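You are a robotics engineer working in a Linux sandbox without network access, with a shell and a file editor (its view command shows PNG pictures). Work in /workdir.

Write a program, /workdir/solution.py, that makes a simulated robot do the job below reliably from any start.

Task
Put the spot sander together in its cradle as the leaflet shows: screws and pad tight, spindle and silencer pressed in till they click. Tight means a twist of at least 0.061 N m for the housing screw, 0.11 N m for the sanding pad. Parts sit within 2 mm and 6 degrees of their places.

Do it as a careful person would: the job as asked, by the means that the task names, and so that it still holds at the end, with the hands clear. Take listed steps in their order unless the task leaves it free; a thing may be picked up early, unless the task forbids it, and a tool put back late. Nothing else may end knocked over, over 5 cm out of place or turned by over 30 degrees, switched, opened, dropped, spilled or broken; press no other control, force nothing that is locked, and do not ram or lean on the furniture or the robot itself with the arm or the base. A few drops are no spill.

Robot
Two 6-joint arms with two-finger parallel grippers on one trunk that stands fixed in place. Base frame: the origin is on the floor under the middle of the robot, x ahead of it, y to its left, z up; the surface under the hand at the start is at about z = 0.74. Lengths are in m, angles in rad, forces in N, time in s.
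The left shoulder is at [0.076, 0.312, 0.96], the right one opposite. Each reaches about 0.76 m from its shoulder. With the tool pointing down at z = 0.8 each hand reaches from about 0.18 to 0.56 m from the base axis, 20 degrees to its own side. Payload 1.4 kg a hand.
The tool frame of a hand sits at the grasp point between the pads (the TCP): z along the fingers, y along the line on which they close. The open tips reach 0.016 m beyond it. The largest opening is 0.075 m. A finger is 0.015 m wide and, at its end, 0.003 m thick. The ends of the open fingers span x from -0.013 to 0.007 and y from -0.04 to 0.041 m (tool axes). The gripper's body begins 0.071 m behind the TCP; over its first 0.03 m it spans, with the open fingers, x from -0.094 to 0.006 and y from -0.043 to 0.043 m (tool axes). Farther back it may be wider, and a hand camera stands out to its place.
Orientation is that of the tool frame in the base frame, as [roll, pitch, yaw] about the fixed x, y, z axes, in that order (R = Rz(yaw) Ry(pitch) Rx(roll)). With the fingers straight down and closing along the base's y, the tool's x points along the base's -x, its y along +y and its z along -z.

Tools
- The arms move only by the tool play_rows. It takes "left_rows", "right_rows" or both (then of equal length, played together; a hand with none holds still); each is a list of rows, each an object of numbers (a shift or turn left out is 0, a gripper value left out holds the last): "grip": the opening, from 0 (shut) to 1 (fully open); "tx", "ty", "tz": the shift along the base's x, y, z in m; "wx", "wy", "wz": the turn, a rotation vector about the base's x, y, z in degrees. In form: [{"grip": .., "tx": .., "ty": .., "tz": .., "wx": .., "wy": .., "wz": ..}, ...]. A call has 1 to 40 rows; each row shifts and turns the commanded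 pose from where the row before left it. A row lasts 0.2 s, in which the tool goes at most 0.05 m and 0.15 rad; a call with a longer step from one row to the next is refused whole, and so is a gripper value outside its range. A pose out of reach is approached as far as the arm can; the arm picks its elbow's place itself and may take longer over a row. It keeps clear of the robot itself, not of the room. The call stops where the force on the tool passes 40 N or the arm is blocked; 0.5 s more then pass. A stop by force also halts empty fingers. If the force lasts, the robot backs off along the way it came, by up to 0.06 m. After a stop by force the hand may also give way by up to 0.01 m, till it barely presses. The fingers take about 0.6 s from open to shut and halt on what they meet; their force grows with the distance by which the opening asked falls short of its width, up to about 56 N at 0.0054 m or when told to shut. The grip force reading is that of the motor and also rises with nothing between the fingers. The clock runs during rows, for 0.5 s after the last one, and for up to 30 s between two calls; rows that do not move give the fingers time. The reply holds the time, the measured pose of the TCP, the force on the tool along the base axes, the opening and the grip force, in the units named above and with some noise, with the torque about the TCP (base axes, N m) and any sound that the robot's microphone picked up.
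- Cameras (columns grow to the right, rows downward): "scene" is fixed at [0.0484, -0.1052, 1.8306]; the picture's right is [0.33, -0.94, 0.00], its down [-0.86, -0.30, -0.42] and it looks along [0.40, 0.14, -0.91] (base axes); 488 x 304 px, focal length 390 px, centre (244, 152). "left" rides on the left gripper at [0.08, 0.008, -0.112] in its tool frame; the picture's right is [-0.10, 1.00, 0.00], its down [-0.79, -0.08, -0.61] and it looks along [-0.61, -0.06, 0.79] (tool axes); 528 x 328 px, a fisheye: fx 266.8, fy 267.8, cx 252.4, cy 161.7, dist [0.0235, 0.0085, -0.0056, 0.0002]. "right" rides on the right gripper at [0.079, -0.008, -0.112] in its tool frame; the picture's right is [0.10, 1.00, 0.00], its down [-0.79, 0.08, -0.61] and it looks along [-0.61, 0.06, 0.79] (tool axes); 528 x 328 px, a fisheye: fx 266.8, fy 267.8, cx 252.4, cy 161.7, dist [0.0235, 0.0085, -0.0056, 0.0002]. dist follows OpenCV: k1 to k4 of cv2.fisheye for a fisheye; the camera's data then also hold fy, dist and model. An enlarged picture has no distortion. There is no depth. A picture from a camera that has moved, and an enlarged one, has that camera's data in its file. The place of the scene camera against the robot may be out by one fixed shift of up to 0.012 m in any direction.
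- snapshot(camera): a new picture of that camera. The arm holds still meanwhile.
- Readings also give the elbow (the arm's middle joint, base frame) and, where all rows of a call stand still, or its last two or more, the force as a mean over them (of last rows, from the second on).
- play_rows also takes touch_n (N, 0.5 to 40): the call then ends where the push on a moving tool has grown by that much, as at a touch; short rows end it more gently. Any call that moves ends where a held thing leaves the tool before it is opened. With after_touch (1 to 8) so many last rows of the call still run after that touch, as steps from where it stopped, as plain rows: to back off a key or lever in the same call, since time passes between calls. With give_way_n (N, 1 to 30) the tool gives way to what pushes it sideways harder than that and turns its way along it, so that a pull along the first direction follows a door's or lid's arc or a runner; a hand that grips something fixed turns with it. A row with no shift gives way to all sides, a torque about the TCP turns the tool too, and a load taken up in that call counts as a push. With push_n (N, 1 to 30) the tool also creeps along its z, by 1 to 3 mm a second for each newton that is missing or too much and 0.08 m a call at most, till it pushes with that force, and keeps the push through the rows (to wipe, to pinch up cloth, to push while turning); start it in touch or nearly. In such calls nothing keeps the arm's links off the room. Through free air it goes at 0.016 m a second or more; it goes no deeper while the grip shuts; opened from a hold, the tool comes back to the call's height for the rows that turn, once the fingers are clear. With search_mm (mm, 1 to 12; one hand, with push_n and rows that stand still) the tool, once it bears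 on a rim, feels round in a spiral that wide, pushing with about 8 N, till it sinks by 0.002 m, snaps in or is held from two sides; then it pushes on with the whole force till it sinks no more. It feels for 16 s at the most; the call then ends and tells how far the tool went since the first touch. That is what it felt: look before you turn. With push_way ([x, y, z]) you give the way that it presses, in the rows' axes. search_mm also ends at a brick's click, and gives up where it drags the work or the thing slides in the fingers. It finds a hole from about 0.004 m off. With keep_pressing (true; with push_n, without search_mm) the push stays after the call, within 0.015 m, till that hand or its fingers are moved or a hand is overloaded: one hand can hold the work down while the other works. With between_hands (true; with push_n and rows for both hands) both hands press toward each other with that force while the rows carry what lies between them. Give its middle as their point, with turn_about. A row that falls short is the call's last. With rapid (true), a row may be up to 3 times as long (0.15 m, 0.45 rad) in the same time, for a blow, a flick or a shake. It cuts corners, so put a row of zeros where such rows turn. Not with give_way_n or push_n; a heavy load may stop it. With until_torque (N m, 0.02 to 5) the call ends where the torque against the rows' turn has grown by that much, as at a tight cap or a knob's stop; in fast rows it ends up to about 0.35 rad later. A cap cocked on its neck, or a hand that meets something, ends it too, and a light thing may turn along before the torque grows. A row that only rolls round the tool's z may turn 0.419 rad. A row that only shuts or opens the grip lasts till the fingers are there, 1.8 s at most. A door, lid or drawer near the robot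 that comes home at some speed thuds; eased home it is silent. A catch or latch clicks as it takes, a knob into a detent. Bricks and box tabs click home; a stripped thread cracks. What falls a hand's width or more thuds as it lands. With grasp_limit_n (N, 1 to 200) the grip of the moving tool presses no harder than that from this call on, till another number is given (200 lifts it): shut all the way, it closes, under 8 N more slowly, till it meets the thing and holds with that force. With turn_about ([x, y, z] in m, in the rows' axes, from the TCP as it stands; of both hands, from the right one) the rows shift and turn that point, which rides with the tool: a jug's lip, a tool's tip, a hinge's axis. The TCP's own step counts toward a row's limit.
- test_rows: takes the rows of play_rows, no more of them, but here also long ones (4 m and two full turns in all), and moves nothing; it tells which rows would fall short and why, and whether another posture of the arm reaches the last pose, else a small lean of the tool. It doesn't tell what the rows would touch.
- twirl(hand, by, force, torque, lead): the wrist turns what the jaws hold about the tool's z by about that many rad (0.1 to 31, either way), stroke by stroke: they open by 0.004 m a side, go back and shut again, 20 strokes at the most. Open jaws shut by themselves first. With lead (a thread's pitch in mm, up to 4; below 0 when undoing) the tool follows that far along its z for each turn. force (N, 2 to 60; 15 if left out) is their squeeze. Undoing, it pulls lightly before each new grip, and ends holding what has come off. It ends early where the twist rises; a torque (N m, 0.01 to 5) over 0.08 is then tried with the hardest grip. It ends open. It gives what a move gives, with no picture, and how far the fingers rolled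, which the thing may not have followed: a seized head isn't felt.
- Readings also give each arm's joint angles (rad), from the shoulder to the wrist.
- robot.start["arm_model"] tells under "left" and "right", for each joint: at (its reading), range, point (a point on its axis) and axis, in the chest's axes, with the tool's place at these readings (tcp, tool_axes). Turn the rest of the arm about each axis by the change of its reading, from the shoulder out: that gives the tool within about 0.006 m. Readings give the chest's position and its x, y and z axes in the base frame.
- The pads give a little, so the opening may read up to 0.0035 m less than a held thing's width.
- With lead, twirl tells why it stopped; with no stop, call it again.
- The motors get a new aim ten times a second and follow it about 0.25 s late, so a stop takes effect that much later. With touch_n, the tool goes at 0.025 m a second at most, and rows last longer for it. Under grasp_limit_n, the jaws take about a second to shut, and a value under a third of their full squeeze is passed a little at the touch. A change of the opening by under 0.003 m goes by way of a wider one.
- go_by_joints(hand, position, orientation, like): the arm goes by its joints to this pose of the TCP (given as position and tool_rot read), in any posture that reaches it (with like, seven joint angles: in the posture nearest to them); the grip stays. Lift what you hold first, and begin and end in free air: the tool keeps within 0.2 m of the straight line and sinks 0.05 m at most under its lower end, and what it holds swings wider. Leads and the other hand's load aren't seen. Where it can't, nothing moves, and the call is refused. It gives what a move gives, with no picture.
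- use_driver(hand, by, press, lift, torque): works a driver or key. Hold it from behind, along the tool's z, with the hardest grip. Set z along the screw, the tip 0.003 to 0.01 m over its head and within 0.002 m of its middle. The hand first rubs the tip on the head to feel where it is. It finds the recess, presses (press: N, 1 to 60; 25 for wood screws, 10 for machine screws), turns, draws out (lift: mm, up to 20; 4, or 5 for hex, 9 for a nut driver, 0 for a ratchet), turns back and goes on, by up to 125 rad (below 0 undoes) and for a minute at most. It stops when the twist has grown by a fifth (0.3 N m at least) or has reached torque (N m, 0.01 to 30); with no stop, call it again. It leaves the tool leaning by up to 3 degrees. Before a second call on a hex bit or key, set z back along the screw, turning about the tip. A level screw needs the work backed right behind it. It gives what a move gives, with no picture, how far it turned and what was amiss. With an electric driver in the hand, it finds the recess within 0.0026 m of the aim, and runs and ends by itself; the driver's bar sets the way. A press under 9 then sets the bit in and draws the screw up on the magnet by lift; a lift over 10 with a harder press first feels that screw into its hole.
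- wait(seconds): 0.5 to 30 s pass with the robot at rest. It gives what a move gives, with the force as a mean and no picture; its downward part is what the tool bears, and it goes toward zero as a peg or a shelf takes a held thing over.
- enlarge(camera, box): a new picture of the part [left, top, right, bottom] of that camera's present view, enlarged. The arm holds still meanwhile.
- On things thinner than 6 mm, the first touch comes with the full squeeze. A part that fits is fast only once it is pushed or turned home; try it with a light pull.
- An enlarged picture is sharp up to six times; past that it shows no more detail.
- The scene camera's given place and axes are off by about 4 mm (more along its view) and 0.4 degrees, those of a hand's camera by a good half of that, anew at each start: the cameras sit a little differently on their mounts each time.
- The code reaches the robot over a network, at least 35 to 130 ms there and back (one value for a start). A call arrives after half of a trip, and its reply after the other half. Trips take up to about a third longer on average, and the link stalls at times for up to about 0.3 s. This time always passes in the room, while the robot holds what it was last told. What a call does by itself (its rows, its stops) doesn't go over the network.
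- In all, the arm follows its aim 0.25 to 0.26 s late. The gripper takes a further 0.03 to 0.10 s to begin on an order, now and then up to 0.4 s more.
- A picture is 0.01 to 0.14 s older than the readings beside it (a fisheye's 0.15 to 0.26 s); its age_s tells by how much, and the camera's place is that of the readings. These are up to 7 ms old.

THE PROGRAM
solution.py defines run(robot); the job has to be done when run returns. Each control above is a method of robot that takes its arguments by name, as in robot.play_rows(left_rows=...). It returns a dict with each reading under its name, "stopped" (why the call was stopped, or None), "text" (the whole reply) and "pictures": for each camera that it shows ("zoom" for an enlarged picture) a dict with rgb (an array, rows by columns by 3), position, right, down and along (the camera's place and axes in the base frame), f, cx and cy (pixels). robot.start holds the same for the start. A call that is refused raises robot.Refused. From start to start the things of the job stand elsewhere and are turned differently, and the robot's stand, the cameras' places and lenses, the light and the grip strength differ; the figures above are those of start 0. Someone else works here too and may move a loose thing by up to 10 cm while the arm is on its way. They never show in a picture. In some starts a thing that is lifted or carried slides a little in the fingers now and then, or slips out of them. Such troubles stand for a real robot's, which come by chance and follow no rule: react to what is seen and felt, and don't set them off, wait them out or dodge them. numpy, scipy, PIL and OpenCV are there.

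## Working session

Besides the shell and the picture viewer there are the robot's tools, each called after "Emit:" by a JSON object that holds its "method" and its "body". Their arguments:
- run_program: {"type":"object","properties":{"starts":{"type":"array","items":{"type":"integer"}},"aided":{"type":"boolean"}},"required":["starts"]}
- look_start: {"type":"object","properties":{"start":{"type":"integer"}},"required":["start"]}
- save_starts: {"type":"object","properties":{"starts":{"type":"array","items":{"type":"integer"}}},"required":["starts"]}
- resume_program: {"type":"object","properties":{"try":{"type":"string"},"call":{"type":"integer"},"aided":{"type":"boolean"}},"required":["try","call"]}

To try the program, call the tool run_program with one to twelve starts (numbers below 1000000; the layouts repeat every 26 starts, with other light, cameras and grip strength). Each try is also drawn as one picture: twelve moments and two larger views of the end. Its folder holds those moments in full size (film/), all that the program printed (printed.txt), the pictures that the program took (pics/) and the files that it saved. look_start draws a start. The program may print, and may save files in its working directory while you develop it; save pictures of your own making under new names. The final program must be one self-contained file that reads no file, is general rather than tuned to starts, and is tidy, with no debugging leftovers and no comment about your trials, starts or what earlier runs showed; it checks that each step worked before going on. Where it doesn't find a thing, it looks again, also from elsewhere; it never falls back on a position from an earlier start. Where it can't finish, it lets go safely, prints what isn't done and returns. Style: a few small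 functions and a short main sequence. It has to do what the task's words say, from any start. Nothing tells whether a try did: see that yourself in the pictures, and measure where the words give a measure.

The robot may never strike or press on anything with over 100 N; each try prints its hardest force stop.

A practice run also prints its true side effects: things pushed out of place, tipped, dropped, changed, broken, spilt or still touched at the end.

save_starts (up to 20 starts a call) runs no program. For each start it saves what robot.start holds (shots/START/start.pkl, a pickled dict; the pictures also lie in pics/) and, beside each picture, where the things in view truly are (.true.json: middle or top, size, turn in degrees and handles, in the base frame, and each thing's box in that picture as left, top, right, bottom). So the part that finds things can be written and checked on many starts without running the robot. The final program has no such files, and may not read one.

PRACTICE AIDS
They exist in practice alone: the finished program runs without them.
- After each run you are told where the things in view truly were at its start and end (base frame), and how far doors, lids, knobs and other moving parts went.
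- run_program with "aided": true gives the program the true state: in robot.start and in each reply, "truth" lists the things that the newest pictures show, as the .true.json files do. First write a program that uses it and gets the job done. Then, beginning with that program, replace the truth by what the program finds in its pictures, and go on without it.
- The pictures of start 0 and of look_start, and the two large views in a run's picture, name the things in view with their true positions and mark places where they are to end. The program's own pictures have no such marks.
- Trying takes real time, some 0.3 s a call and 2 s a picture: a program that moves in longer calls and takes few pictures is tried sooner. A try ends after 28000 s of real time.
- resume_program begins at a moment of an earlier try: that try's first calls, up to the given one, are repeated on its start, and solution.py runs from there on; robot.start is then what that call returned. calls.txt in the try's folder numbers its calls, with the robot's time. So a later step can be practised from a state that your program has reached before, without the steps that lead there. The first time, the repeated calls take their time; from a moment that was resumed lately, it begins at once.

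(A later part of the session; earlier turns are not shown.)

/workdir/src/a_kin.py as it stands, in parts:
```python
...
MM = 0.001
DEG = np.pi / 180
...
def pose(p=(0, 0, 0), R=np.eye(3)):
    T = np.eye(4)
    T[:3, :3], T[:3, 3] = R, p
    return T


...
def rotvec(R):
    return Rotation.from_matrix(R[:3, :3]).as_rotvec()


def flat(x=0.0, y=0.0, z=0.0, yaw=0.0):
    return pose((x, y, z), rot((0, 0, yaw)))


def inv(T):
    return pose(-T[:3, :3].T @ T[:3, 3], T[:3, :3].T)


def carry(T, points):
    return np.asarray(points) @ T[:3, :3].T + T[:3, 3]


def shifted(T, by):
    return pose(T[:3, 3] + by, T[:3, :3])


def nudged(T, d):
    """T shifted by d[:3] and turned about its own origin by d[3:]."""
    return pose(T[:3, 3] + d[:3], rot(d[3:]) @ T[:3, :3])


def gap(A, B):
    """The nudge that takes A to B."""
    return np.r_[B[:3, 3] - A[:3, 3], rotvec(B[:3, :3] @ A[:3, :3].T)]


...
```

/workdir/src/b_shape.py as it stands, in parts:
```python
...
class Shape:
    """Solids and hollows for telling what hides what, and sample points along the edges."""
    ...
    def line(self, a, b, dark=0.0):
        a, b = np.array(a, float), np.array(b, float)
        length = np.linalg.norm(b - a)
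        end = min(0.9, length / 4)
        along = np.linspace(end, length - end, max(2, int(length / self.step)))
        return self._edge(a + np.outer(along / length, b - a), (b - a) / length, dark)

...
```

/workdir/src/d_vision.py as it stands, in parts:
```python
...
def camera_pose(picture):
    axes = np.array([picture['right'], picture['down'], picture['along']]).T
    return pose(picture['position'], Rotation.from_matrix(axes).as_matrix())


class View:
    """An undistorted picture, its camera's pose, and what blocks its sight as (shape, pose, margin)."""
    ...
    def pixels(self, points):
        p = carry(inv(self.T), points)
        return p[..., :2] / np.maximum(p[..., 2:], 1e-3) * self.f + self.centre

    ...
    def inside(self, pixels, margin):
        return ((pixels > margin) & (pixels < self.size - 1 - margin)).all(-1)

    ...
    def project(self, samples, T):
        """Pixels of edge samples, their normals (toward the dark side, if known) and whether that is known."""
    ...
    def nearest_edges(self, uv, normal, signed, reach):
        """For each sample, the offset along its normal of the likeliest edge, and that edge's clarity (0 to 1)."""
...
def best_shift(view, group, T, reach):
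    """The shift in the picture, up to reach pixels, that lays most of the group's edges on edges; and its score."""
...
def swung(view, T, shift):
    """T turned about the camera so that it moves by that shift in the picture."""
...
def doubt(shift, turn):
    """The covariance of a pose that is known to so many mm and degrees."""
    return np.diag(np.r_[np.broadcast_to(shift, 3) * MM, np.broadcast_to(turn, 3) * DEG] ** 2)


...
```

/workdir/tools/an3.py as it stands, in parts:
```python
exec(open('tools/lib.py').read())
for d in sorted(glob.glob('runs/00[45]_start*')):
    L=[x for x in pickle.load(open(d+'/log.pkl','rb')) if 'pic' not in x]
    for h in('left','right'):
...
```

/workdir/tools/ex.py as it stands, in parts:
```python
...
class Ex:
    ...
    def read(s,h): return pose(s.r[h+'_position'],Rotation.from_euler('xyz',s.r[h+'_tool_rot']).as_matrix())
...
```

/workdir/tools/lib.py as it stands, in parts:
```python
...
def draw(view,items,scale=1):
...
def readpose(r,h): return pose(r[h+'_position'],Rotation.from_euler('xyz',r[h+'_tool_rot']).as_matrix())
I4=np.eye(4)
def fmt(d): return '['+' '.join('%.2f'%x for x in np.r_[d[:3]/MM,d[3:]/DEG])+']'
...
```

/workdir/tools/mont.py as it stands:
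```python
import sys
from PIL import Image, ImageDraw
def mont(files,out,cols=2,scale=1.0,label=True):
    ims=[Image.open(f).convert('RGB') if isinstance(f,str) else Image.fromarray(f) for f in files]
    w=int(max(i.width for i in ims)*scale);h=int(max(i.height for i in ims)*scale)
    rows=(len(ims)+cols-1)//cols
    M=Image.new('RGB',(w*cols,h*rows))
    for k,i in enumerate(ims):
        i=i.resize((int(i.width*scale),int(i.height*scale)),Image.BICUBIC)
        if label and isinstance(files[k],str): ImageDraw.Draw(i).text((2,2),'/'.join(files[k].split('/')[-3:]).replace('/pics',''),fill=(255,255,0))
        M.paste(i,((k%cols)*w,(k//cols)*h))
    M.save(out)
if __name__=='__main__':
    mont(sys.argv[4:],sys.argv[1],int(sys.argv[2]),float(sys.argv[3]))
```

View /workdir/v/b.png

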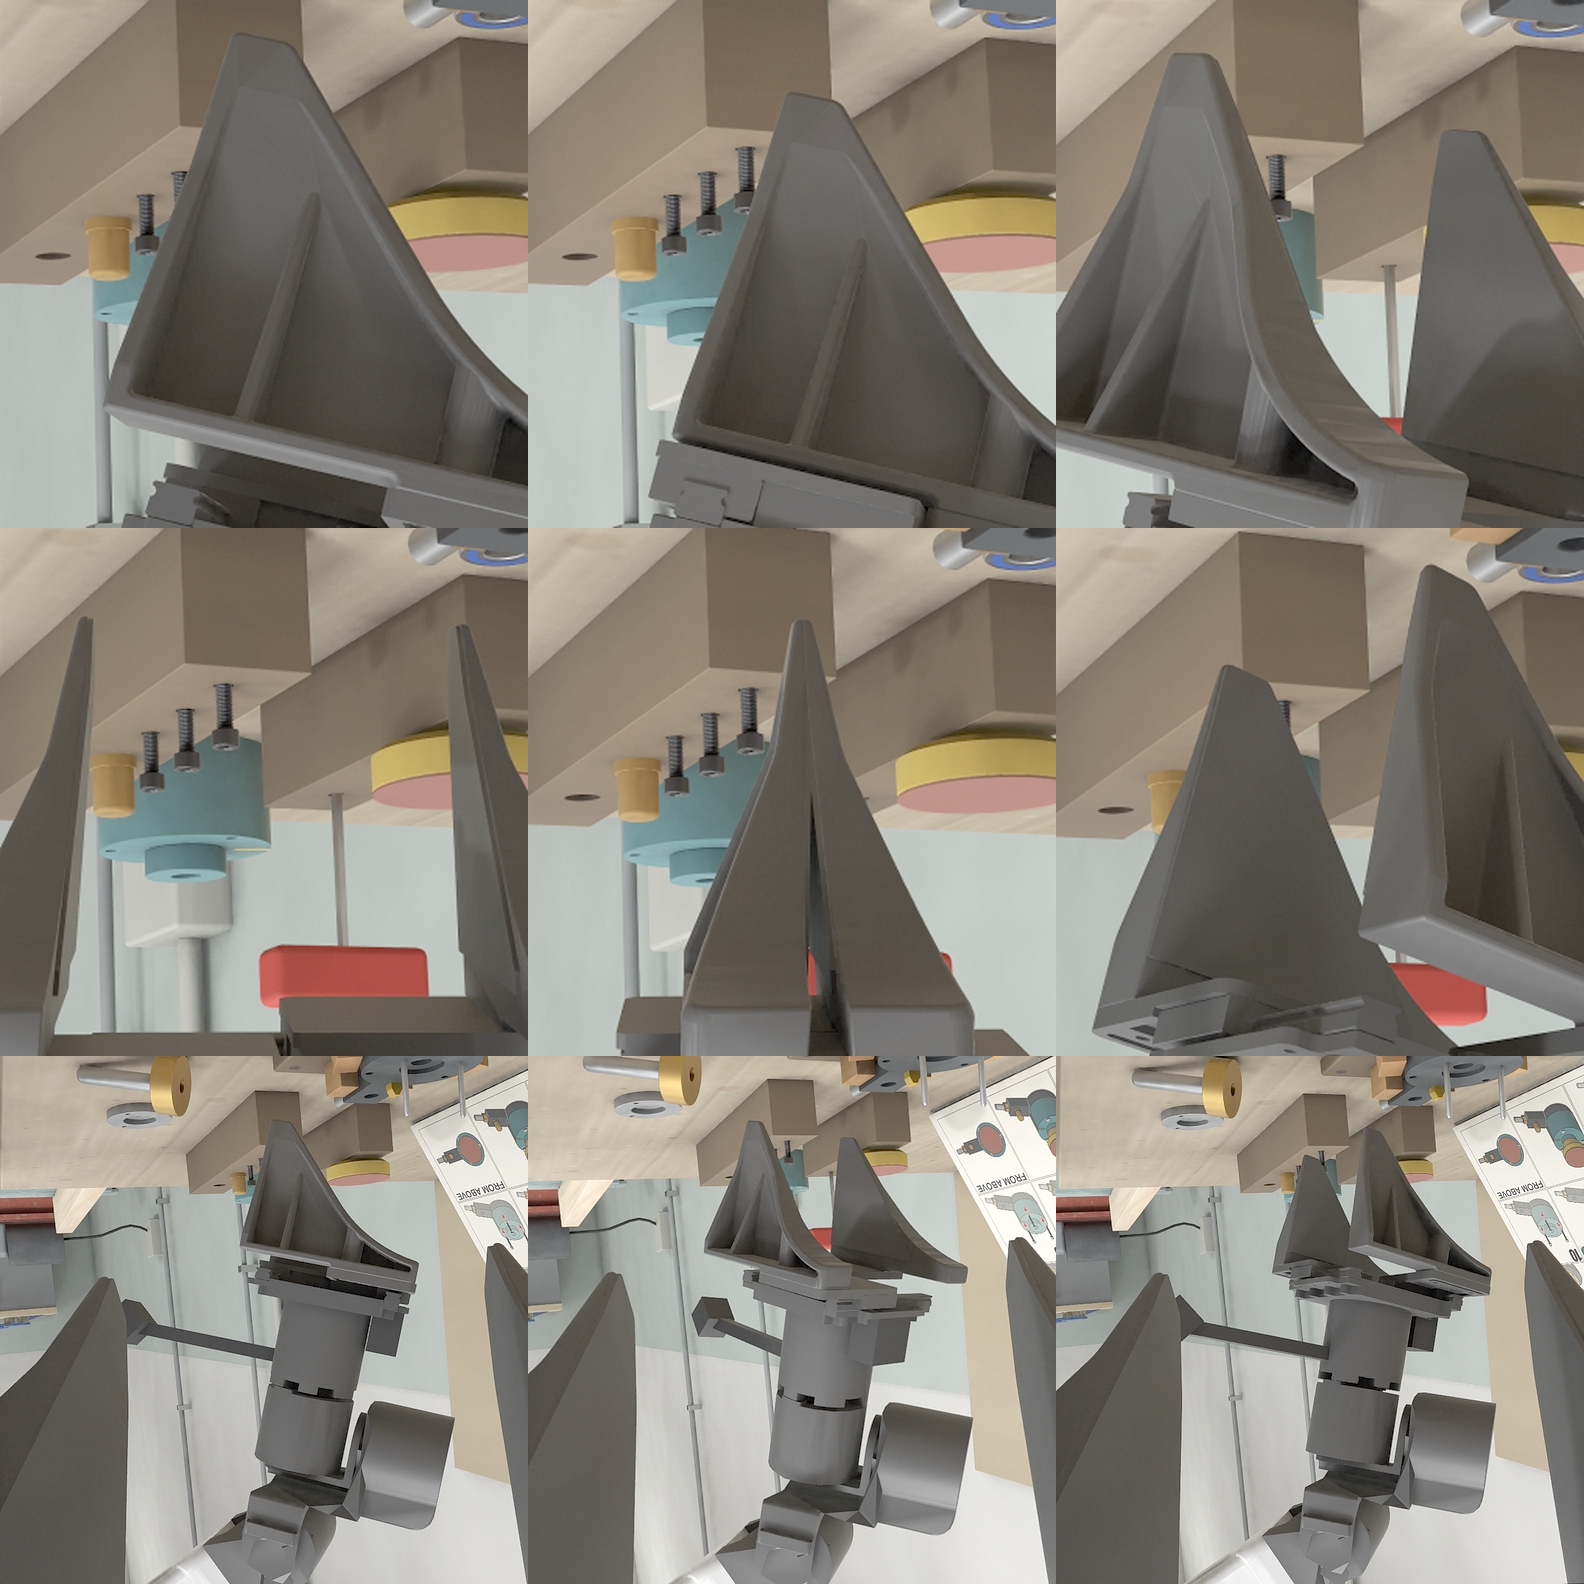

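```bash
cd /workdir && cat > tools/ff.py <<'E'
exec(open('tools/lib.py').read())
from scipy.optimize import least_squares
# silhouette fit: union of convex hulls of sections
Z=[16,13,3,-8,-30,-52]
par=dict(zt=16.,a0=4.2,a1=5.2,a2=6.8,a3=8.5,a4=11.,a5=14.,b0=-4.2,b1=-6.5,b2=-13.,b3=-20.,b4=-34.,b5=-56.,t0=1.5,t1=2.2,t2=4.,t3=6.5,t4=14.,t5=22.,u0=1.5,u1=2.2,u2=4.,u3=6.5,u4=10.,u5=14.,r4=1.,r5=2.,w=0.)
def secs(p,w,sd):
    out=[]
    for k,z in enumerate(Z):
        r=p.get(f'r{k}',0);z=p['zt'] if k==0 else z
        out.append([[p[f'a{k}'],r,z],[p[f'b{k}'],r,z],[p[f'b{k}'],p[f'u{k}'],z],[p[f'a{k}'],p[f't{k}'],z]])
    s=np.array(out,float);s[...,1]=(s[...,1]+w/2+p['w']*(w/75))*sd
    return s*MM
def contour(v,T,p,w):
    "list of (3D segment ends idx) lying on the silhouette"
    S=np.array([secs(p,w,sd) for sd in(-1,1)]);uv=v.pixels(carry(T,S.reshape(-1,3))).reshape(2,len(Z),4,2)
    m=np.zeros((528*2,528*2),np.uint8)
    for f in uv:
        for k in range(len(Z)-1): cv2.fillConvexPoly(m,cv2.convexHull((f[k:k+2].reshape(-1,2)*2*16).astype(np.int32)),1,shift=4)
    segs=[]
    for f in range(2):
        for k in range(len(Z)-1):
            for c in range(4): segs.append(((f,k,c),(f,k+1,c)))
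        for c in range(4): segs.append(((f,0,c),(f,0,(c+1)%4)))
    out=[]
    for a,b in segs:
        L=np.linalg.norm(uv[a]-uv[b])
        if L<4: continue
        d=(uv[b]-uv[a])/L;n=np.array([-d[1],d[0]])
        for s in np.arange(2,L-1.9,4)/L:
            q=uv[a]+(uv[b]-uv[a])*s
            if not v.inside(q,12): continue
            i,j=[m[int((q+e*n)[1]*2+.5),int((q+e*n)[0]*2+.5)] for e in(1.2,-1.2)]
            if i!=j: out.append((a,b,s,n*(1 if i else -1)))
    return out
def px(v,T,p,w,c):
    S=np.array([secs(p,w,sd) for sd in(-1,1)]);uv=v.pixels(carry(T,S.reshape(-1,3))).reshape(2,len(Z),4,2)
    A=uv[tuple(np.array([x[0] for x in c]).T)];B=uv[tuple(np.array([x[1] for x in c]).T)];s=np.array([x[2] for x in c])[:,None]
    return A+(B-A)*s
items=[];groups={}
for d in sorted(glob.glob('runs/00[46]_start*')):
    L=pickle.load(open(d+'/log.pkl','rb'));k=0
    for i,x in enumerate(L):
        if x.get('tag')=='fing':
            h=x['hand'];v=View(x['pic']);T=readpose(x['r'],h);w=x['r'][h+'_grip_width']*1e3
            key=(d[9:],h);v.T=inv(T)@v.T;items.append(dict(v=v,w=w,g=key));groups.setdefault(key,np.eye(4))
        if x.get('tag')=='hand' and d.endswith('t0'):
            v=View(x['pic']);T=readpose(x['r'],'right');w=x['r']['right_grip_width']*1e3
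            tips=[(263,38),(288,97),(268,95),(272,95),(273,93),(295,112)][k];k+=1
            v.T=inv(T)@v.T
            t=v.pixels(np.array([[0,s*w/2e3,.016] for s in((1,) if k==1 else(-1,1))])).mean(0)
            key=(d,i);groups[key]=swung(v,np.eye(4),np.array(tips)-t);items.append(dict(v=v,w=w,g=key,side=1))
print([round(i['w'],1) for i in items])
keys=list(groups);names=[k for k in par if k not in('zt',)];p0=dict(par)
for it,reach in enumerate((40,30,20,14,10,8,6,4,3,3,2,2)):
    N=len(names)+6*len(keys);H=np.zeros((N,N));b=np.zeros(N);sc=[]
    for x in items:
        v,T,w=x['v'],groups[x['g']],x['w'];c=contour(v,T,par,w);uv=px(v,T,par,w,c);n=np.array([y[3] for y in c])
        o,cl=v.nearest_edges(uv,n,np.ones(len(c),bool),reach);J=np.zeros((len(c),N));g=len(names)+6*keys.index(x['g'])
        if it>1:
            for j,k in enumerate(names): J[:,j]=((px(v,T,{**par,k:par[k]+1e-3},w,c)-uv)*n).sum(1)/1e-3
        for j in range(6): J[:,g+j]=((px(v,nudged(T,np.eye(6)[j]*1e-6),par,w,c)-uv)*n).sum(1)/1e-6
        W=cl/(1+(o/(.5*reach))**2)**2;H+=J.T@(J*W[:,None]);b+=J.T@(W*o);sc.append((abs(o)<1.5).mean());x['uv']=uv
    for j,k in enumerate(names): H[j,j]+=1;b[j]+=p0[k]-par[k]
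    for j,k in enumerate(keys):
        S=np.linalg.inv(doubt(2,.25) if isinstance(k[1],str) else doubt(15,4));s=slice(len(names)+6*j,len(names)+6*j+6);H[s,s]+=S;b[s]+=S@gap(groups[k],I4)
    d=np.linalg.solve(H,b)
    for j,k in enumerate(names): par[k]+=d[j]
    for j,k in enumerate(keys): groups[k]=nudged(groups[k],d[len(names)+6*j:][:6])
    print(reach,np.mean(sc))
print({k:round(float(x),2) for k,x in par.items()});print(np.array(sc))
for k in keys: print(k,fmt(gap(I4,groups[k])))
ims=[]
for x in [i for i in items if i['g'][0] in('start0','runs/006_start0')][8:16]+[i for i in items if 'side' in i]:
    im=(255*(x['v'].rgb/255)**.6).astype(np.uint8)
    for q in x['uv']: cv2.circle(im,(int(q[0]*16),int(q[1]*16)),16,(255,0,0),-1,cv2.LINE_AA,4)
    ims.append(im)
mont(ims[:4]+ims[8:13],'v/a.png',3,1)
E
python3 tools/ff.py
```

```text
[75.0, 38.0, 0.0, 75.0, 75.0, 38.0, 0.0, 75.0, 75.0, 38.0, 0.0, 75.0, 75.0, 38.0, 0.0, 74.7, 75.1, 38.1, 0.0, 75.1, 75.1, 38.1, 0.0, 74.8, 75.0, 38.0, 0.0, 74.6, 75.0, 38.0, 0.0, 75.0, 75.0, 75.0, 45.0, 45.0, 23.0, 23.0, 0.0, 0.0, 75.0, 0.0, 74.9, 74.9, 0.0, 74.9, 75.1, 75.1, 45.1, 45.1, 23.0, 23.0, 0.0, 0.0]
40 0.10413240988958149
30 0.3686448602903881
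20 0.42943930849500345
14 0.5605198083234432
10 0.6209758514996877
8 0.659133428250105
6 0.6792757721192147
4 0.690407749441426
3 0.7011898513059199
3 0.706436511500319
2 0.7056043218151518
2 0.7054380503366724
{'zt': 16.0, 'a0': 7.67, 'a1': 9.02, 'a2': 9.5, 'a3': 8.89, 'a4': 10.34, 'a5': 12.1, 'b0': -3.39, 'b1': -5.73, 'b2': -14.69, 'b3': -22.49, 'b4': -40.84, 'b5': -60.65, 't0': 2.06, 't1': 2.24, 't2': 3.8, 't3': 5.69, 't4': 12.87, 't5': 21.15, 'u0': 1.69, 'u1': 2.45, 'u2': 3.9, 'u3': 5.94, 'u4': 12.16, 'u5': 14.0, 'r4': 1.23, 'r5': 2.58, 'w': 0.5}
[0.73 0.64 0.37 0.72 0.73 0.68 0.29 0.72 0.88 0.77 0.67 0.89 0.93 0.79 0.64 0.93 0.84 0.88 0.58 0.86 0.91 0.78 0.53 0.91 0.89 0.79 0.61 0.89 0.94 0.78 0.61 0.93 0.89 0.84 0.59 0.8  0.28 0.54 0.68
 0.38 0.41 0.43 0.51 0.82 0.75 0.73 0.93 0.85 0.79 0.76 0.48 0.52 0.64 0.39]
('start0', 'left') [-1.78 0.51 1.18 0.17 0.36 -0.13]
('start0', 'right') [-1.75 -1.35 -1.43 0.14 -0.45 -0.09]
('start1', 'left') [-4.57 0.02 5.07 0.20 0.47 0.03]
('start1', 'right') [-4.33 -0.87 -1.21 0.01 0.17 0.09]
('start10', 'left') [-1.52 -0.42 2.28 0.36 0.52 0.36]
('start10', 'right') [-2.05 -1.97 -1.94 0.03 -0.08 0.12]
('start3', 'left') [-2.88 0.75 3.69 0.15 0.46 0.19]
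('start3', 'right') [-4.35 -0.23 -1.20 0.00 0.26 0.02]
('runs/006_start0', 17) [-3.63 1.85 11.95 -2.14 -3.05 -2.56]
('runs/006_start0', 22) [-16.12 81.12 -12.98 -2.35 0.59 -1.90]
('runs/006_start0', 27) [-6.27 3.97 10.52 1.39 -0.15 -0.06]
('runs/006_start0', 32) [-7.59 -1.38 10.58 2.09 3.86 -0.61]
('runs/006_start0', 37) [-72.40 1.96 3.39 -1.42 -32.39 -4.39]
('runs/006_start0', 42) [-2.12 -2.40 14.26 -1.00 1.71 1.81]
```

View /workdir/v/a.png

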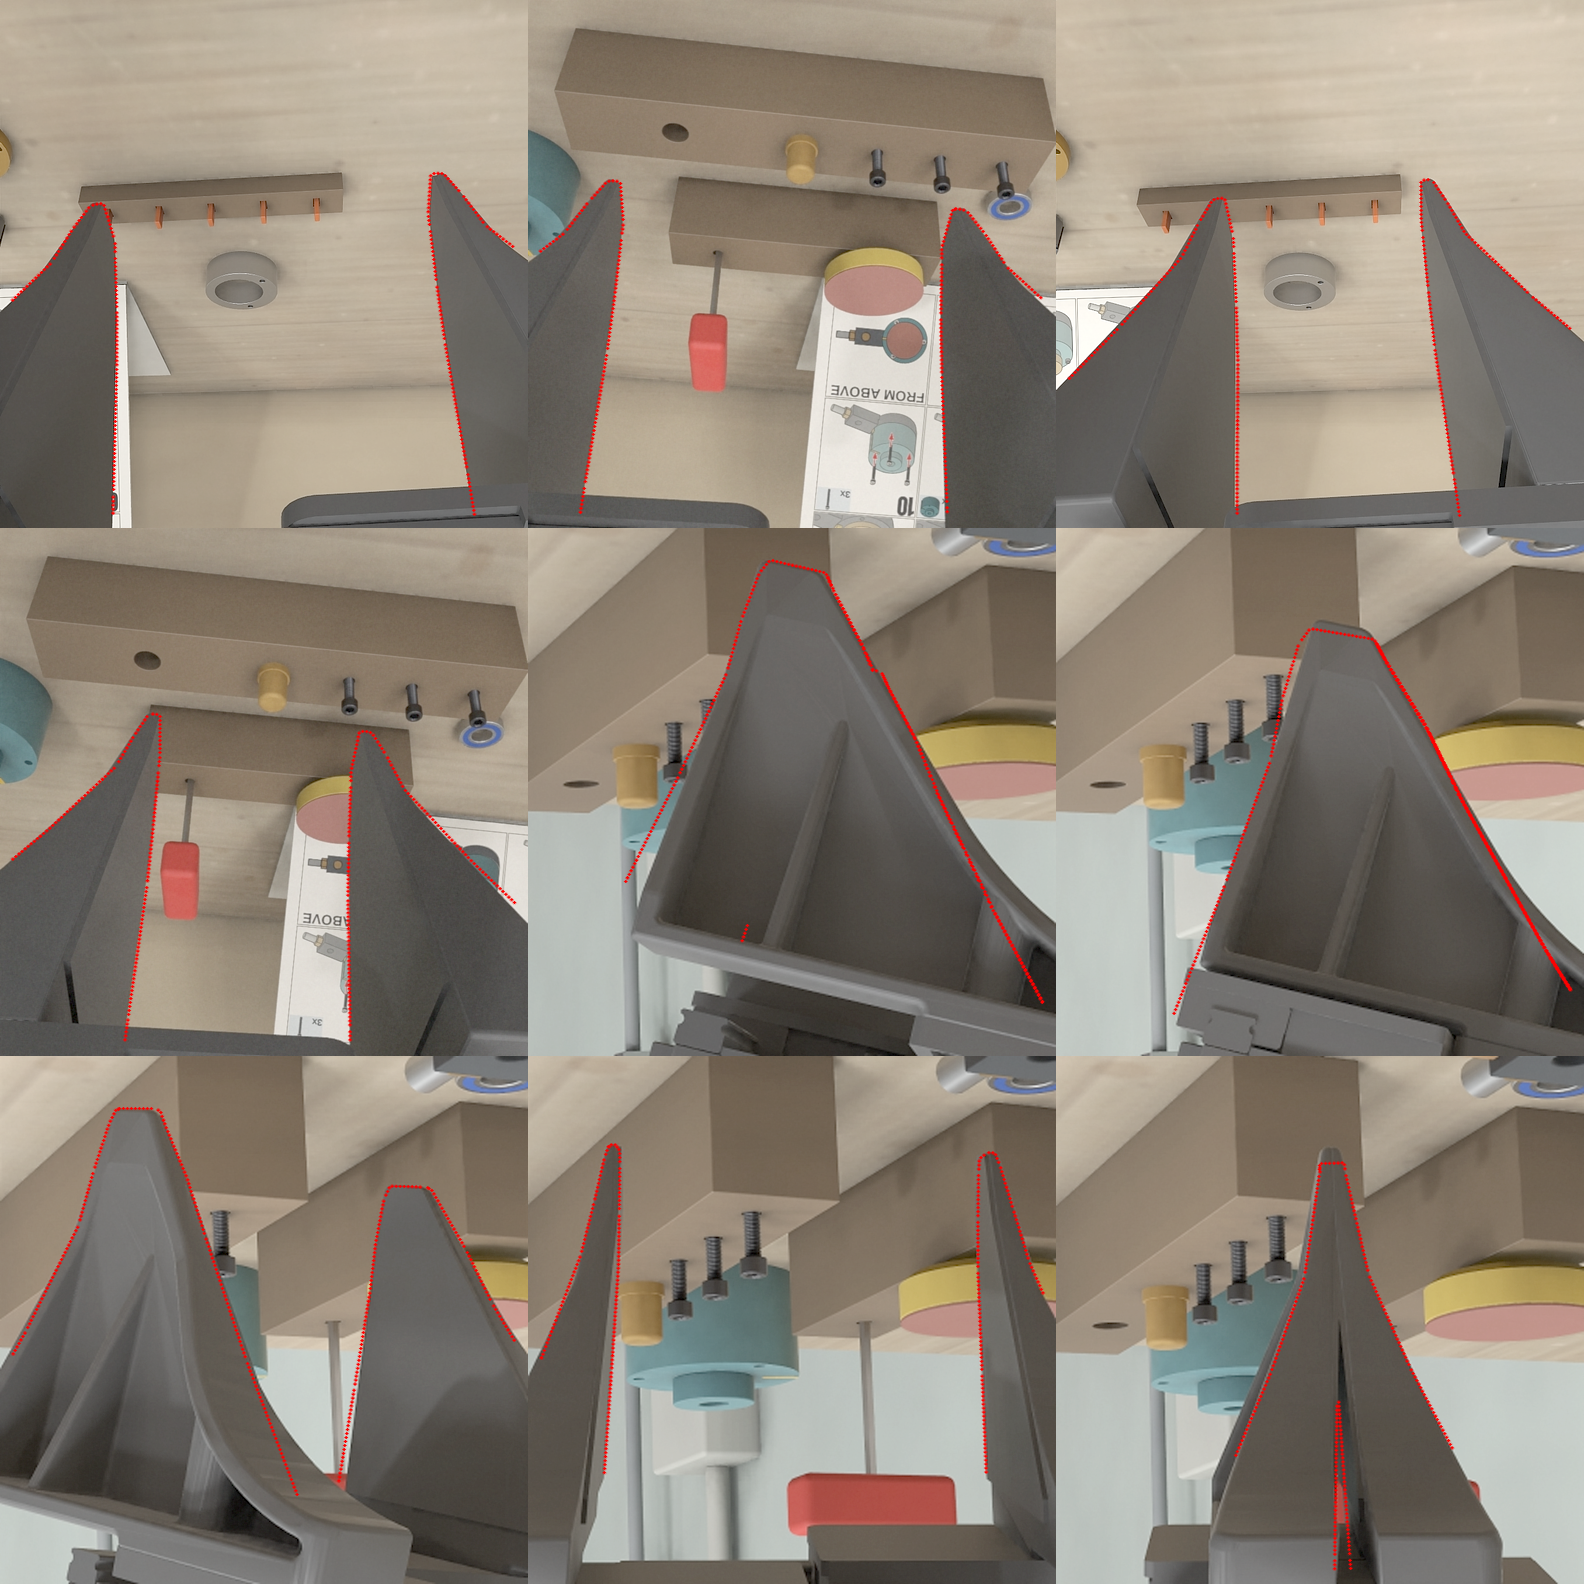

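```bash
cd /workdir && python3 - <<'E'
s=open('tools/ff.py').read()
s=s.replace(s[s.index("Z=[16"):s.index("def secs")],"""Z=[16,14.8,3,-8,-25,-45]
par=dict(zt=16.,a=5.2,ka=.11,b=-5.3,kb=.7,ca=.8,cb=.3,b5=-56.,t0=1.7,t1=2.2,t2=3.9,t3=5.8,t4=11.3,t5=18.,u4=10.,u5=13.,r4=.9,r5=2.,w=0.)
""")
s=s.replace("out.append([[p[f'a{k}'],r,z],[p[f'b{k}'],r,z],[p[f'b{k}'],p[f'u{k}'],z],[p[f'a{k}'],p[f't{k}'],z]])",
"""a=p['a']+p['ka']*(16-z)-(k==0)*p['ca'];b=p['b5'] if k==5 else p['b']-p['kb']*(16-z)+(k==0)*p['cb']
        out.append([[a,r,z],[b,r,z],[b,p.get(f'u{k}',p[f't{k}']),z],[a,p[f't{k}'],z]])""")
s=s.replace("tips=[(263,38),(288,97),(268,95),(272,95),(273,93),(295,112)]","tips=[(265,38),(287,96),(267,92),(273,93),(273,92),(296,97)]")
s=s.replace("(40,30,20,14,10,8,6,4,3,3,2,2)","(30,20,14,10,8,6,4,4,3,3,2,2)").replace("np.ones(len(c),bool),reach)","np.ones(len(c),bool),min(reach,7) if 'side' in x else reach)").replace("doubt(15,4)","doubt(8,2)")
open('tools/ff.py','w').write(s)
E
python3 tools/ff.py | tail -18
```

```text
2 0.6937200357209273
{'zt': 16.0, 'a': 6.57, 'ka': 0.03, 'b': -6.06, 'kb': 0.81, 'ca': 1.06, 'cb': 1.46, 'b5': -59.47, 't0': 1.77, 't1': 1.79, 't2': 3.98, 't3': 5.19, 't4': 10.54, 't5': 18.65, 'u4': 9.48, 'u5': 16.19, 'r4': 1.01, 'r5': 2.56, 'w': 0.98}
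[0.71 0.66 0.31 0.71 0.89 0.66 0.48 0.88 0.9  0.74 0.49 0.91 0.9  0.75 0.45 0.9  0.83 0.87 0.56 0.84 0.93 0.74 0.62 0.95 0.88 0.79 0.57 0.9  0.92 0.76 0.49 0.9  0.9  0.76 0.63 0.84 0.24 0.51 0.61
 0.51 0.36 0.46 0.49 0.72 0.58 0.76 0.93 0.75 0.76 0.78 0.48 0.57 0.56 0.35]
('start0', 'left') [-0.29 0.42 3.06 0.12 0.19 -0.06]
('start0', 'right') [-0.30 -1.48 -0.06 -0.23 0.04 -0.61]
('start1', 'left') [-3.17 -0.08 6.89 0.20 0.26 0.05]
('start1', 'right') [-2.93 -0.79 0.57 -0.00 -0.03 0.05]
('start10', 'left') [-0.17 -0.51 4.09 0.36 0.15 0.38]
('start10', 'right') [-0.53 -1.94 -0.19 -0.05 0.04 -0.02]
('start3', 'left') [-1.50 0.68 5.51 0.15 0.19 0.21]
('start3', 'right') [-2.97 -0.16 0.57 -0.03 0.05 -0.05]
('runs/006_start0', 17) [3.25 -8.19 15.03 -2.27 -4.45 1.10]
('runs/006_start0', 22) [3.18 -10.05 13.92 -7.13 -3.18 4.14]
('runs/006_start0', 27) [-5.48 5.36 10.32 1.25 -3.91 1.88]
('runs/006_start0', 32) [0.31 -2.05 10.74 1.63 0.77 1.83]
('runs/006_start0', 37) [7.53 -2.26 11.11 2.38 11.57 -2.04]
('runs/006_start0', 42) [-0.53 -3.08 14.30 -0.74 0.56 1.22]
```

```bash
cd /workdir && cat >> tools/ff.py <<'E'
done=set()
for x in items:
    if 'side' in x or x['g'] in done: continue
    done.add(x['g']);v=x['v'];C=inv(groups[x['g']])@v.T
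    print(x['g'],'given',v.T[:3,3]*1e3,rotvec(v.T)/DEG,'fitted',C[:3,3]*1e3,rotvec(C)/DEG)
E
python3 tools/ff.py | tail -8; python3 - <<'E'
exec(open('/workdir/tools/lib.py').read())
for st in range(20):
    s=pickle.load(open(f'/workdir/shots/{st}/start.pkl','rb'));o=''
    for h in('left','right'):
        M=inv(readpose(s,h))@camera_pose(s['pictures'][h]);o+=f' {M[:3,3]*1e3} {rotvec(M)/DEG}'
    if st<8: print(st,o,s['pictures']['left']['f'])
E
```

```text
('start0', 'left') given [  79.21    8.44 -110.73] [-28.42 -31.45  91.78] fitted [  79.88    7.87 -113.53] [-28.66 -31.53  91.84]
('start0', 'right') given [  78.96   -8.04 -112.97] [-30.52 -27.69  81.17] fitted [  79.41   -5.24 -112.88] [-30.26 -28.09  81.67]
('start1', 'left') given [  79.34    8.56 -110.86] [-28.34 -31.43  91.68] fitted [  83.05    8.17 -117.41] [-28.71 -31.46  91.65]
('start1', 'right') given [  79.     -7.98 -112.76] [-30.53 -27.77  80.95] fitted [  81.87   -7.26 -113.38] [-30.51 -27.73  80.91]
('start10', 'left') given [  79.65    7.22 -110.79] [-28.46 -31.38  91.74] fitted [  80.16    6.49 -114.72] [-28.93 -31.1   91.48]
('start10', 'right') given [  80.05   -7.81 -112.57] [-30.56 -27.69  81.08] fitted [  80.65   -5.74 -112.33] [-30.54 -27.77  81.07]
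('start3', 'left') given [  79.64    7.43 -110.71] [-28.45 -31.36  91.72] fitted [  81.55    6.15 -115.96] [-28.76 -31.32  91.53]
('start3', 'right') given [  79.74   -7.5  -112.72] [-30.51 -27.7   81.04] fitted [  82.8    -7.21 -113.23] [-30.51 -27.77  81.07]
0  [  79.21    8.22 -110.75] [-28.51 -31.37  91.79] [  78.96   -8.04 -112.97] [-30.53 -27.7   81.19] 266.8
1  [  79.34    8.46 -110.86] [-28.33 -31.43  91.65] [  79.     -8.08 -112.86] [-30.53 -27.76  80.95] 266.8
2  [  79.37    7.45 -111.43] [-28.48 -31.31  91.97] [  80.03   -7.96 -112.46] [-30.65 -27.74  81.28] 266.8
3  [  79.64    7.33 -110.71] [-28.42 -31.36  91.7 ] [  79.74   -7.4  -112.82] [-30.51 -27.71  81.06] 266.8
4  [  78.88    7.9  -110.7 ] [-28.49 -31.43  91.73] [  79.45   -8.45 -112.69] [-30.58 -27.71  81.11] 266.8
5  [  79.37    7.46 -110.96] [-28.35 -31.34  91.75] [  79.83   -7.99 -112.44] [-30.37 -27.76  81.07] 266.8
6  [  79.44    7.99 -110.84] [-28.38 -31.35  91.78] [  78.98   -8.32 -112.8 ] [-30.44 -27.67  81.18] 266.8
7  [  78.89    7.74 -110.85] [-28.49 -31.5   91.75] [  79.64   -7.96 -112.82] [-30.62 -27.84  81.07] 266.8
```

```bash
cd /workdir && python3 - <<'E'
s=open('tools/ff.py').read()
s=s.replace("keys=list(groups);names=[k for k in par if k not in('zt',)]","items=[x for x in items if 'side' not in x and x['w']>20];keys=[k for k in groups if isinstance(k[1],str)];names=[k for k in par if k not in('zt','w','a','ka','b5','u4','u5')]")
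s=s.replace("a=5.2,ka=.11,b=-5.3,kb=.7","a=6.2,ka=.05,b=-5.,kb=.76")
s=s.replace("doubt(2,.25)","doubt(4,.1)")
s=s.replace(s[s.index("for x in [i for i in items if i['g'][0]"):s.index("    im=(255")],"for x in items[-12:-6]:\n").replace("mont(ims[:4]+ims[8:13],'v/a.png',3,1)","mont([i[130:330] for i in ims],'v/a.png',2,1.8)")
open('tools/ff.py','w').write(s)
E
python3 tools/ff.py | tail -20
```

```text
2 0.7144693909674207
2 0.7147849206302985
{'zt': 16.0, 'a': 6.2, 'ka': 0.05, 'b': -1.23, 'kb': 0.83, 'ca': 0.66, 'cb': -3.57, 'b5': -56.0, 't0': -3.56, 't1': 3.16, 't2': 5.18, 't3': 6.16, 't4': 11.29, 't5': 19.11, 'u4': 10.0, 'u5': 13.0, 'r4': 1.02, 'r5': 2.77, 'w': 0.0}
[0.66 0.41 0.67 0.76 0.71 0.74 0.81 0.75 0.8  0.79 0.76 0.79 0.77 0.77 0.77 0.75 0.73 0.74 0.83 0.75 0.8  0.82 0.79 0.84 0.72 0.68 0.71 0.8  0.38 0.48 0.78 0.68 0.83 0.72 0.45 0.49]
('start0', 'left') [-0.44 0.33 2.47 -0.07 0.08 -0.46]
('start0', 'right') [-0.49 -1.52 -0.51 0.05 -0.07 -0.34]
('start1', 'left') [-3.28 0.04 6.45 0.02 0.11 -0.06]
('start1', 'right') [-2.99 -0.95 0.22 0.09 -0.00 0.03]
('start10', 'left') [-0.31 -0.47 3.60 -0.00 0.08 0.08]
('start10', 'right') [-0.83 -2.12 -0.76 -0.08 -0.08 -0.12]
('start3', 'left') [-1.60 0.74 5.01 -0.03 0.08 0.05]
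('start3', 'right') [-3.03 -0.27 0.15 0.12 0.03 0.02]
('start0', 'left') given [  79.21    8.44 -110.73] [-28.42 -31.45  91.78] fitted [  79.75    8.89 -113.08] [-28.35 -31.72  92.17]
('start0', 'right') given [  78.96   -8.04 -112.97] [-30.52 -27.69  81.17] fitted [  79.35   -6.15 -112.55] [-30.46 -27.71  81.52]
('start1', 'left') given [  79.34    8.56 -110.86] [-28.34 -31.43  91.68] fitted [  82.82    8.56 -117.16] [-28.43 -31.51  91.73]
('start1', 'right') given [  79.     -7.98 -112.76] [-30.53 -27.77  80.95] fitted [  81.98   -7.24 -112.98] [-30.6  -27.7   80.96]
('start10', 'left') given [  79.65    7.22 -110.79] [-28.46 -31.38  91.74] fitted [  80.12    7.57 -114.29] [-28.54 -31.42  91.65]
('start10', 'right') given [  80.05   -7.81 -112.57] [-30.56 -27.69  81.08] fitted [  80.75   -5.37 -111.93] [-30.41 -27.73  81.18]
('start3', 'left') given [  79.64    7.43 -110.71] [-28.45 -31.36  91.72] fitted [  81.41    6.67 -115.6 ] [-28.51 -31.43  91.65]
('start3', 'right') given [  79.74   -7.5  -112.72] [-30.51 -27.7   81.04] fitted [  82.82   -7.5  -112.81] [-30.63 -27.63  81.05]
```

View /workdir/v/a.png

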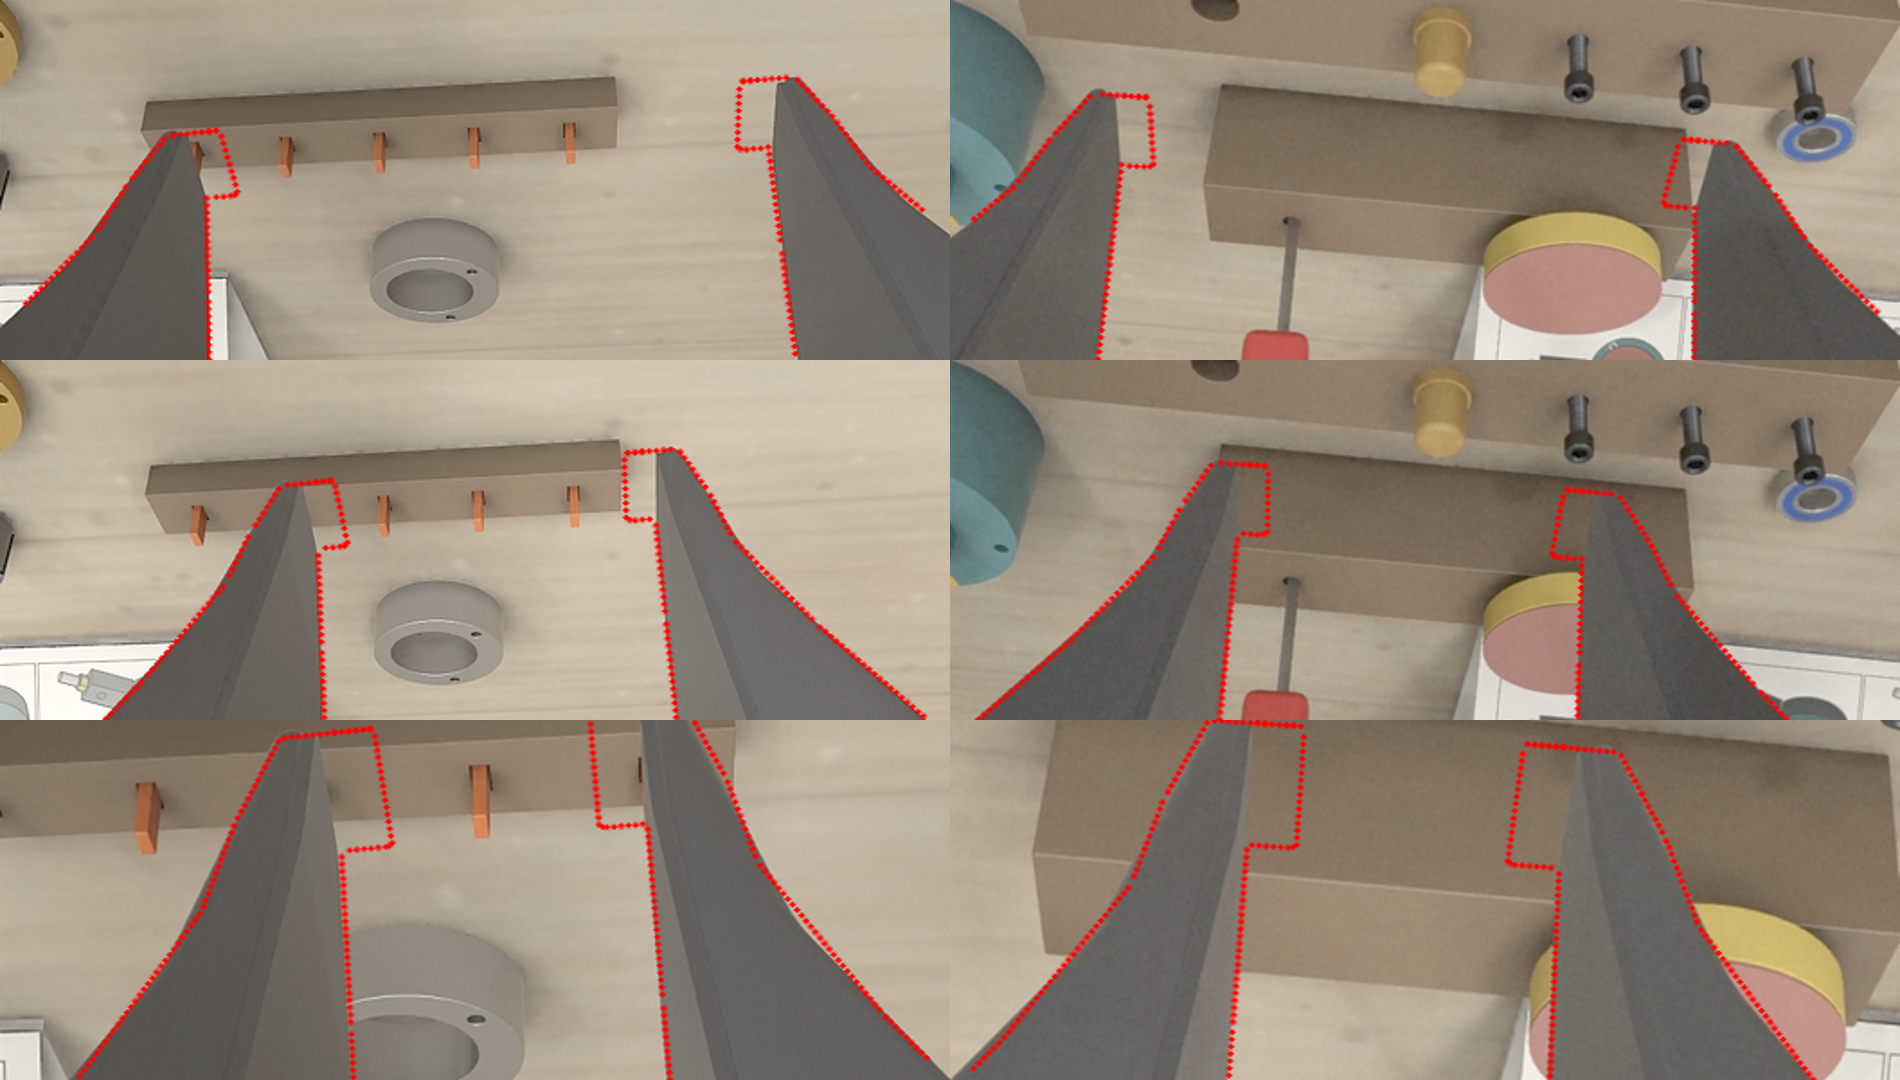

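```bash
cd /workdir && cat > tools/ff2.py <<'E'
exec(open('tools/lib.py').read())
def finger(p,side):
    back=[(5.6,p['t0'],16),(6.3,p['t1'],14.8),(6.9,p['t2'],3),(7.3,p['t3'],-5),(7.6,p['t4'],-12),(8.2,p['t5'],-25)]
    face=[(5.6,p['r0'],16),(p['b'],p['r1'],16),(-23,p['r2'],-8),(-36,p['r3'],-25)]
    s=Shape(1);m=[1,side,1]
    for pts,dk in((back,(0,-side,0)),(face,(0,side,0))):
        for a,b in zip(pts,pts[1:]):
            if np.linalg.norm(np.subtract(a,b))>3: s.line(np.multiply(a,m),np.multiply(b,m),dk)
    for _ in range(3): s.line((p['x'],.3*side,16),(p['x'],1.3*side,16),(0,0,-1))
    return s
par=dict(t0=1.6,t1=2.,t2=3.9,t3=5.2,t4=7.,t5=10.5,r0=0.,r1=0.,r2=0.,r3=1.,b=-5.,x=5.6)
init={('start0', 'left'): [-0.44,0.33,2.47],('start0', 'right'): [-0.49,-1.52,-0.51],('start1', 'left'): [-3.28,0.04,6.45],('start1', 'right'): [-2.99,-0.95,0.22],('start10', 'left'): [-0.31,-0.47,3.60],('start10', 'right'): [-0.83,-2.12,-0.76],('start3', 'left'): [-1.60,0.74,5.01],('start3', 'right'): [-3.03,-0.27,0.15]}
items=[]
for d in sorted(glob.glob('runs/00[46]_start*')):
    for x in pickle.load(open(d+'/log.pkl','rb')):
        if x.get('tag')=='fing':
            h=x['hand'];v=View(x['pic']);T=readpose(x['r'],h);w=x['r'][h+'_grip_width']
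            v.T=inv(T)@v.T
            if w>.02: items.append(dict(v=v,w=w,g=(d[9:],h)))
def grp(p,w): return [(finger(p,s),flat(0,s*w/2)) for s in(-1,1)]
G={k:np.array(v)*MM for k,v in init.items()};keys=list(G);names=[k for k in par if k not in('t0','x')];p0=dict(par)
def allp(p,w,T): 
    return np.vstack([np.stack([carry(at,s.points),s.tangents,s.dark],1) for s,at in grp(p,w)])
for reach in(6,5,4,3,3,2,2,2):
    N=len(names)+3*len(keys);H=np.eye(N)*1e-6;b=np.zeros(N);sc=[]
    for x in items:
        v,w=x['v'],x['w'];T=pose(G[x['g']]);S=allp(par,w,T);ok=v.inside(v.pixels(carry(T,S[:,0])),8)
        uv,n,sg=v.project(S[ok],T);o,cl=v.nearest_edges(uv,n,sg,reach);J=np.zeros((ok.sum(),N));g=len(names)+3*keys.index(x['g'])
        for j,k in enumerate(names):
            S2=allp({**par,k:par[k]+1e-4},w,T)
            if len(S2)==len(S): J[:,j]=((v.pixels(carry(T,S2[ok,0]))-uv)*n).sum(1)/1e-4
        for j in range(3): J[:,g+j]=((v.pixels(carry(shifted(T,np.eye(3)[j]*1e-6),S[ok,0]))-uv)*n).sum(1)/1e-3
        W=cl/(1+(o/(.6*reach))**2)**2;H+=J.T@(J*W[:,None]);b+=J.T@(W*o);sc.append((abs(o)<1).mean())
    for j,k in enumerate(names): H[j,j]+=1;b[j]+=p0[k]-par[k]
    d=np.linalg.solve(H,b)
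    for j,k in enumerate(names): par[k]+=d[j]
    for j,k in enumerate(keys): G[k]=G[k]+d[len(names)+3*j:][:3]*MM
print({k:round(float(x),2) for k,x in par.items()});print(np.array(sc))
for x in items:
    v=x['v'];g=grp(par,x['w']);sh,s=best_shift(v,g,I4,40);T=swung(v,I4,sh);T[:3,:3]=np.eye(3)
    f=fit([v],g,T,doubt(5,.2),(12,8,5,3,2,2),prior=I4)
    if x['g'][0]in('start0','start1'): print(x['g'],x['w'],G[x['g']]*1e3,fmt(gap(I4,f.T)),round(f.match,2))
mont([draw(x['v'],[(grp(par,x['w']),pose(G[x['g']]))])[100:330] for x in items[-12:-8]],'v/a.png',2,1.6)
E
python3 tools/ff2.py
```

```text
{'t0': 1.6, 't1': 3.18, 't2': 4.88, 't3': 6.05, 't4': 6.92, 't5': 11.45, 'r0': 0.53, 'r1': 0.16, 'r2': 0.16, 'r3': 0.96, 'b': -4.5, 'x': 5.6}
[0.84 0.74 0.87 0.78 0.78 0.75 0.97 0.99 0.99 1.   0.94 1.   0.87 1.   0.89 0.79 0.8  0.66 0.99 1.   0.99 0.98 0.92 0.95 0.73 0.71 0.35 0.67 0.16 0.31 0.95 0.71 0.98 0.76 0.54 0.49]
('start0', 'left') 0.075 [-0.11  0.67  0.6 ] [-0.23 0.76 0.62 0.03 0.12 -0.03] 0.94
('start0', 'left') 0.038 [-0.11  0.67  0.6 ] [-0.18 0.85 0.71 0.09 -0.01 -0.02] 0.93
('start0', 'left') 0.075 [-0.11  0.67  0.6 ] [-0.22 0.73 0.61 0.03 0.12 -0.02] 0.94
('start0', 'right') 0.075 [-0.01 -1.3  -1.73] [0.02 -1.10 -1.79 -0.04 0.05 -0.03] 0.94
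('start0', 'right') 0.038 [-0.01 -1.3  -1.73] [0.06 -1.13 -1.73 -0.10 -0.04 0.01] 0.91
('start0', 'right') 0.075 [-0.01 -1.3  -1.73] [0.03 -1.09 -1.78 -0.03 0.04 -0.03] 0.95
('start1', 'left') 0.075 [-2.73  0.04  4.97] [-2.74 0.09 4.92 0.04 0.09 -0.04] 0.95
('start1', 'left') 0.038 [-2.73  0.04  4.97] [-2.67 -0.01 4.97 0.09 -0.03 -0.03] 0.94
('start1', 'left') 0.075 [-2.73  0.04  4.97] [-2.71 -0.01 4.92 0.04 0.09 -0.04] 0.95
('start1', 'right') 0.075 [-2.51 -0.94 -1.33] [-2.51 -0.93 -1.36 0.02 0.02 0.02] 0.95
('start1', 'right') 0.038 [-2.51 -0.94 -1.33] [-2.53 -0.90 -1.12 0.00 -0.08 0.03] 0.85
('start1', 'right') 0.0747 [-2.51 -0.94 -1.33] [-2.52 -0.93 -1.37 0.02 0.02 0.02] 0.95
('start0', 'left') 0.075 [-0.11  0.67  0.6 ] [0.20 0.59 0.75 -0.01 0.16 0.02] 0.9
('start0', 'right') 0.075 [-0.01 -1.3  -1.73] [0.01 -1.51 -1.73 -0.01 0.10 -0.01] 0.93
('start0', 'left') 0.045 [-0.11  0.67  0.6 ] [0.31 0.33 0.77 0.07 -0.01 -0.06] 0.93
('start0', 'right') 0.045 [-0.01 -1.3  -1.73] [0.04 -1.43 -1.82 -0.11 -0.09 0.02] 0.83
('start0', 'left') 0.023 [-0.11  0.67  0.6 ] [0.02 0.14 1.52 0.08 -0.05 0.02] 0.65
('start0', 'right') 0.023 [-0.01 -1.3  -1.73] [-0.62 -1.49 -0.41 -0.05 -0.06 -0.03] 0.54
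```

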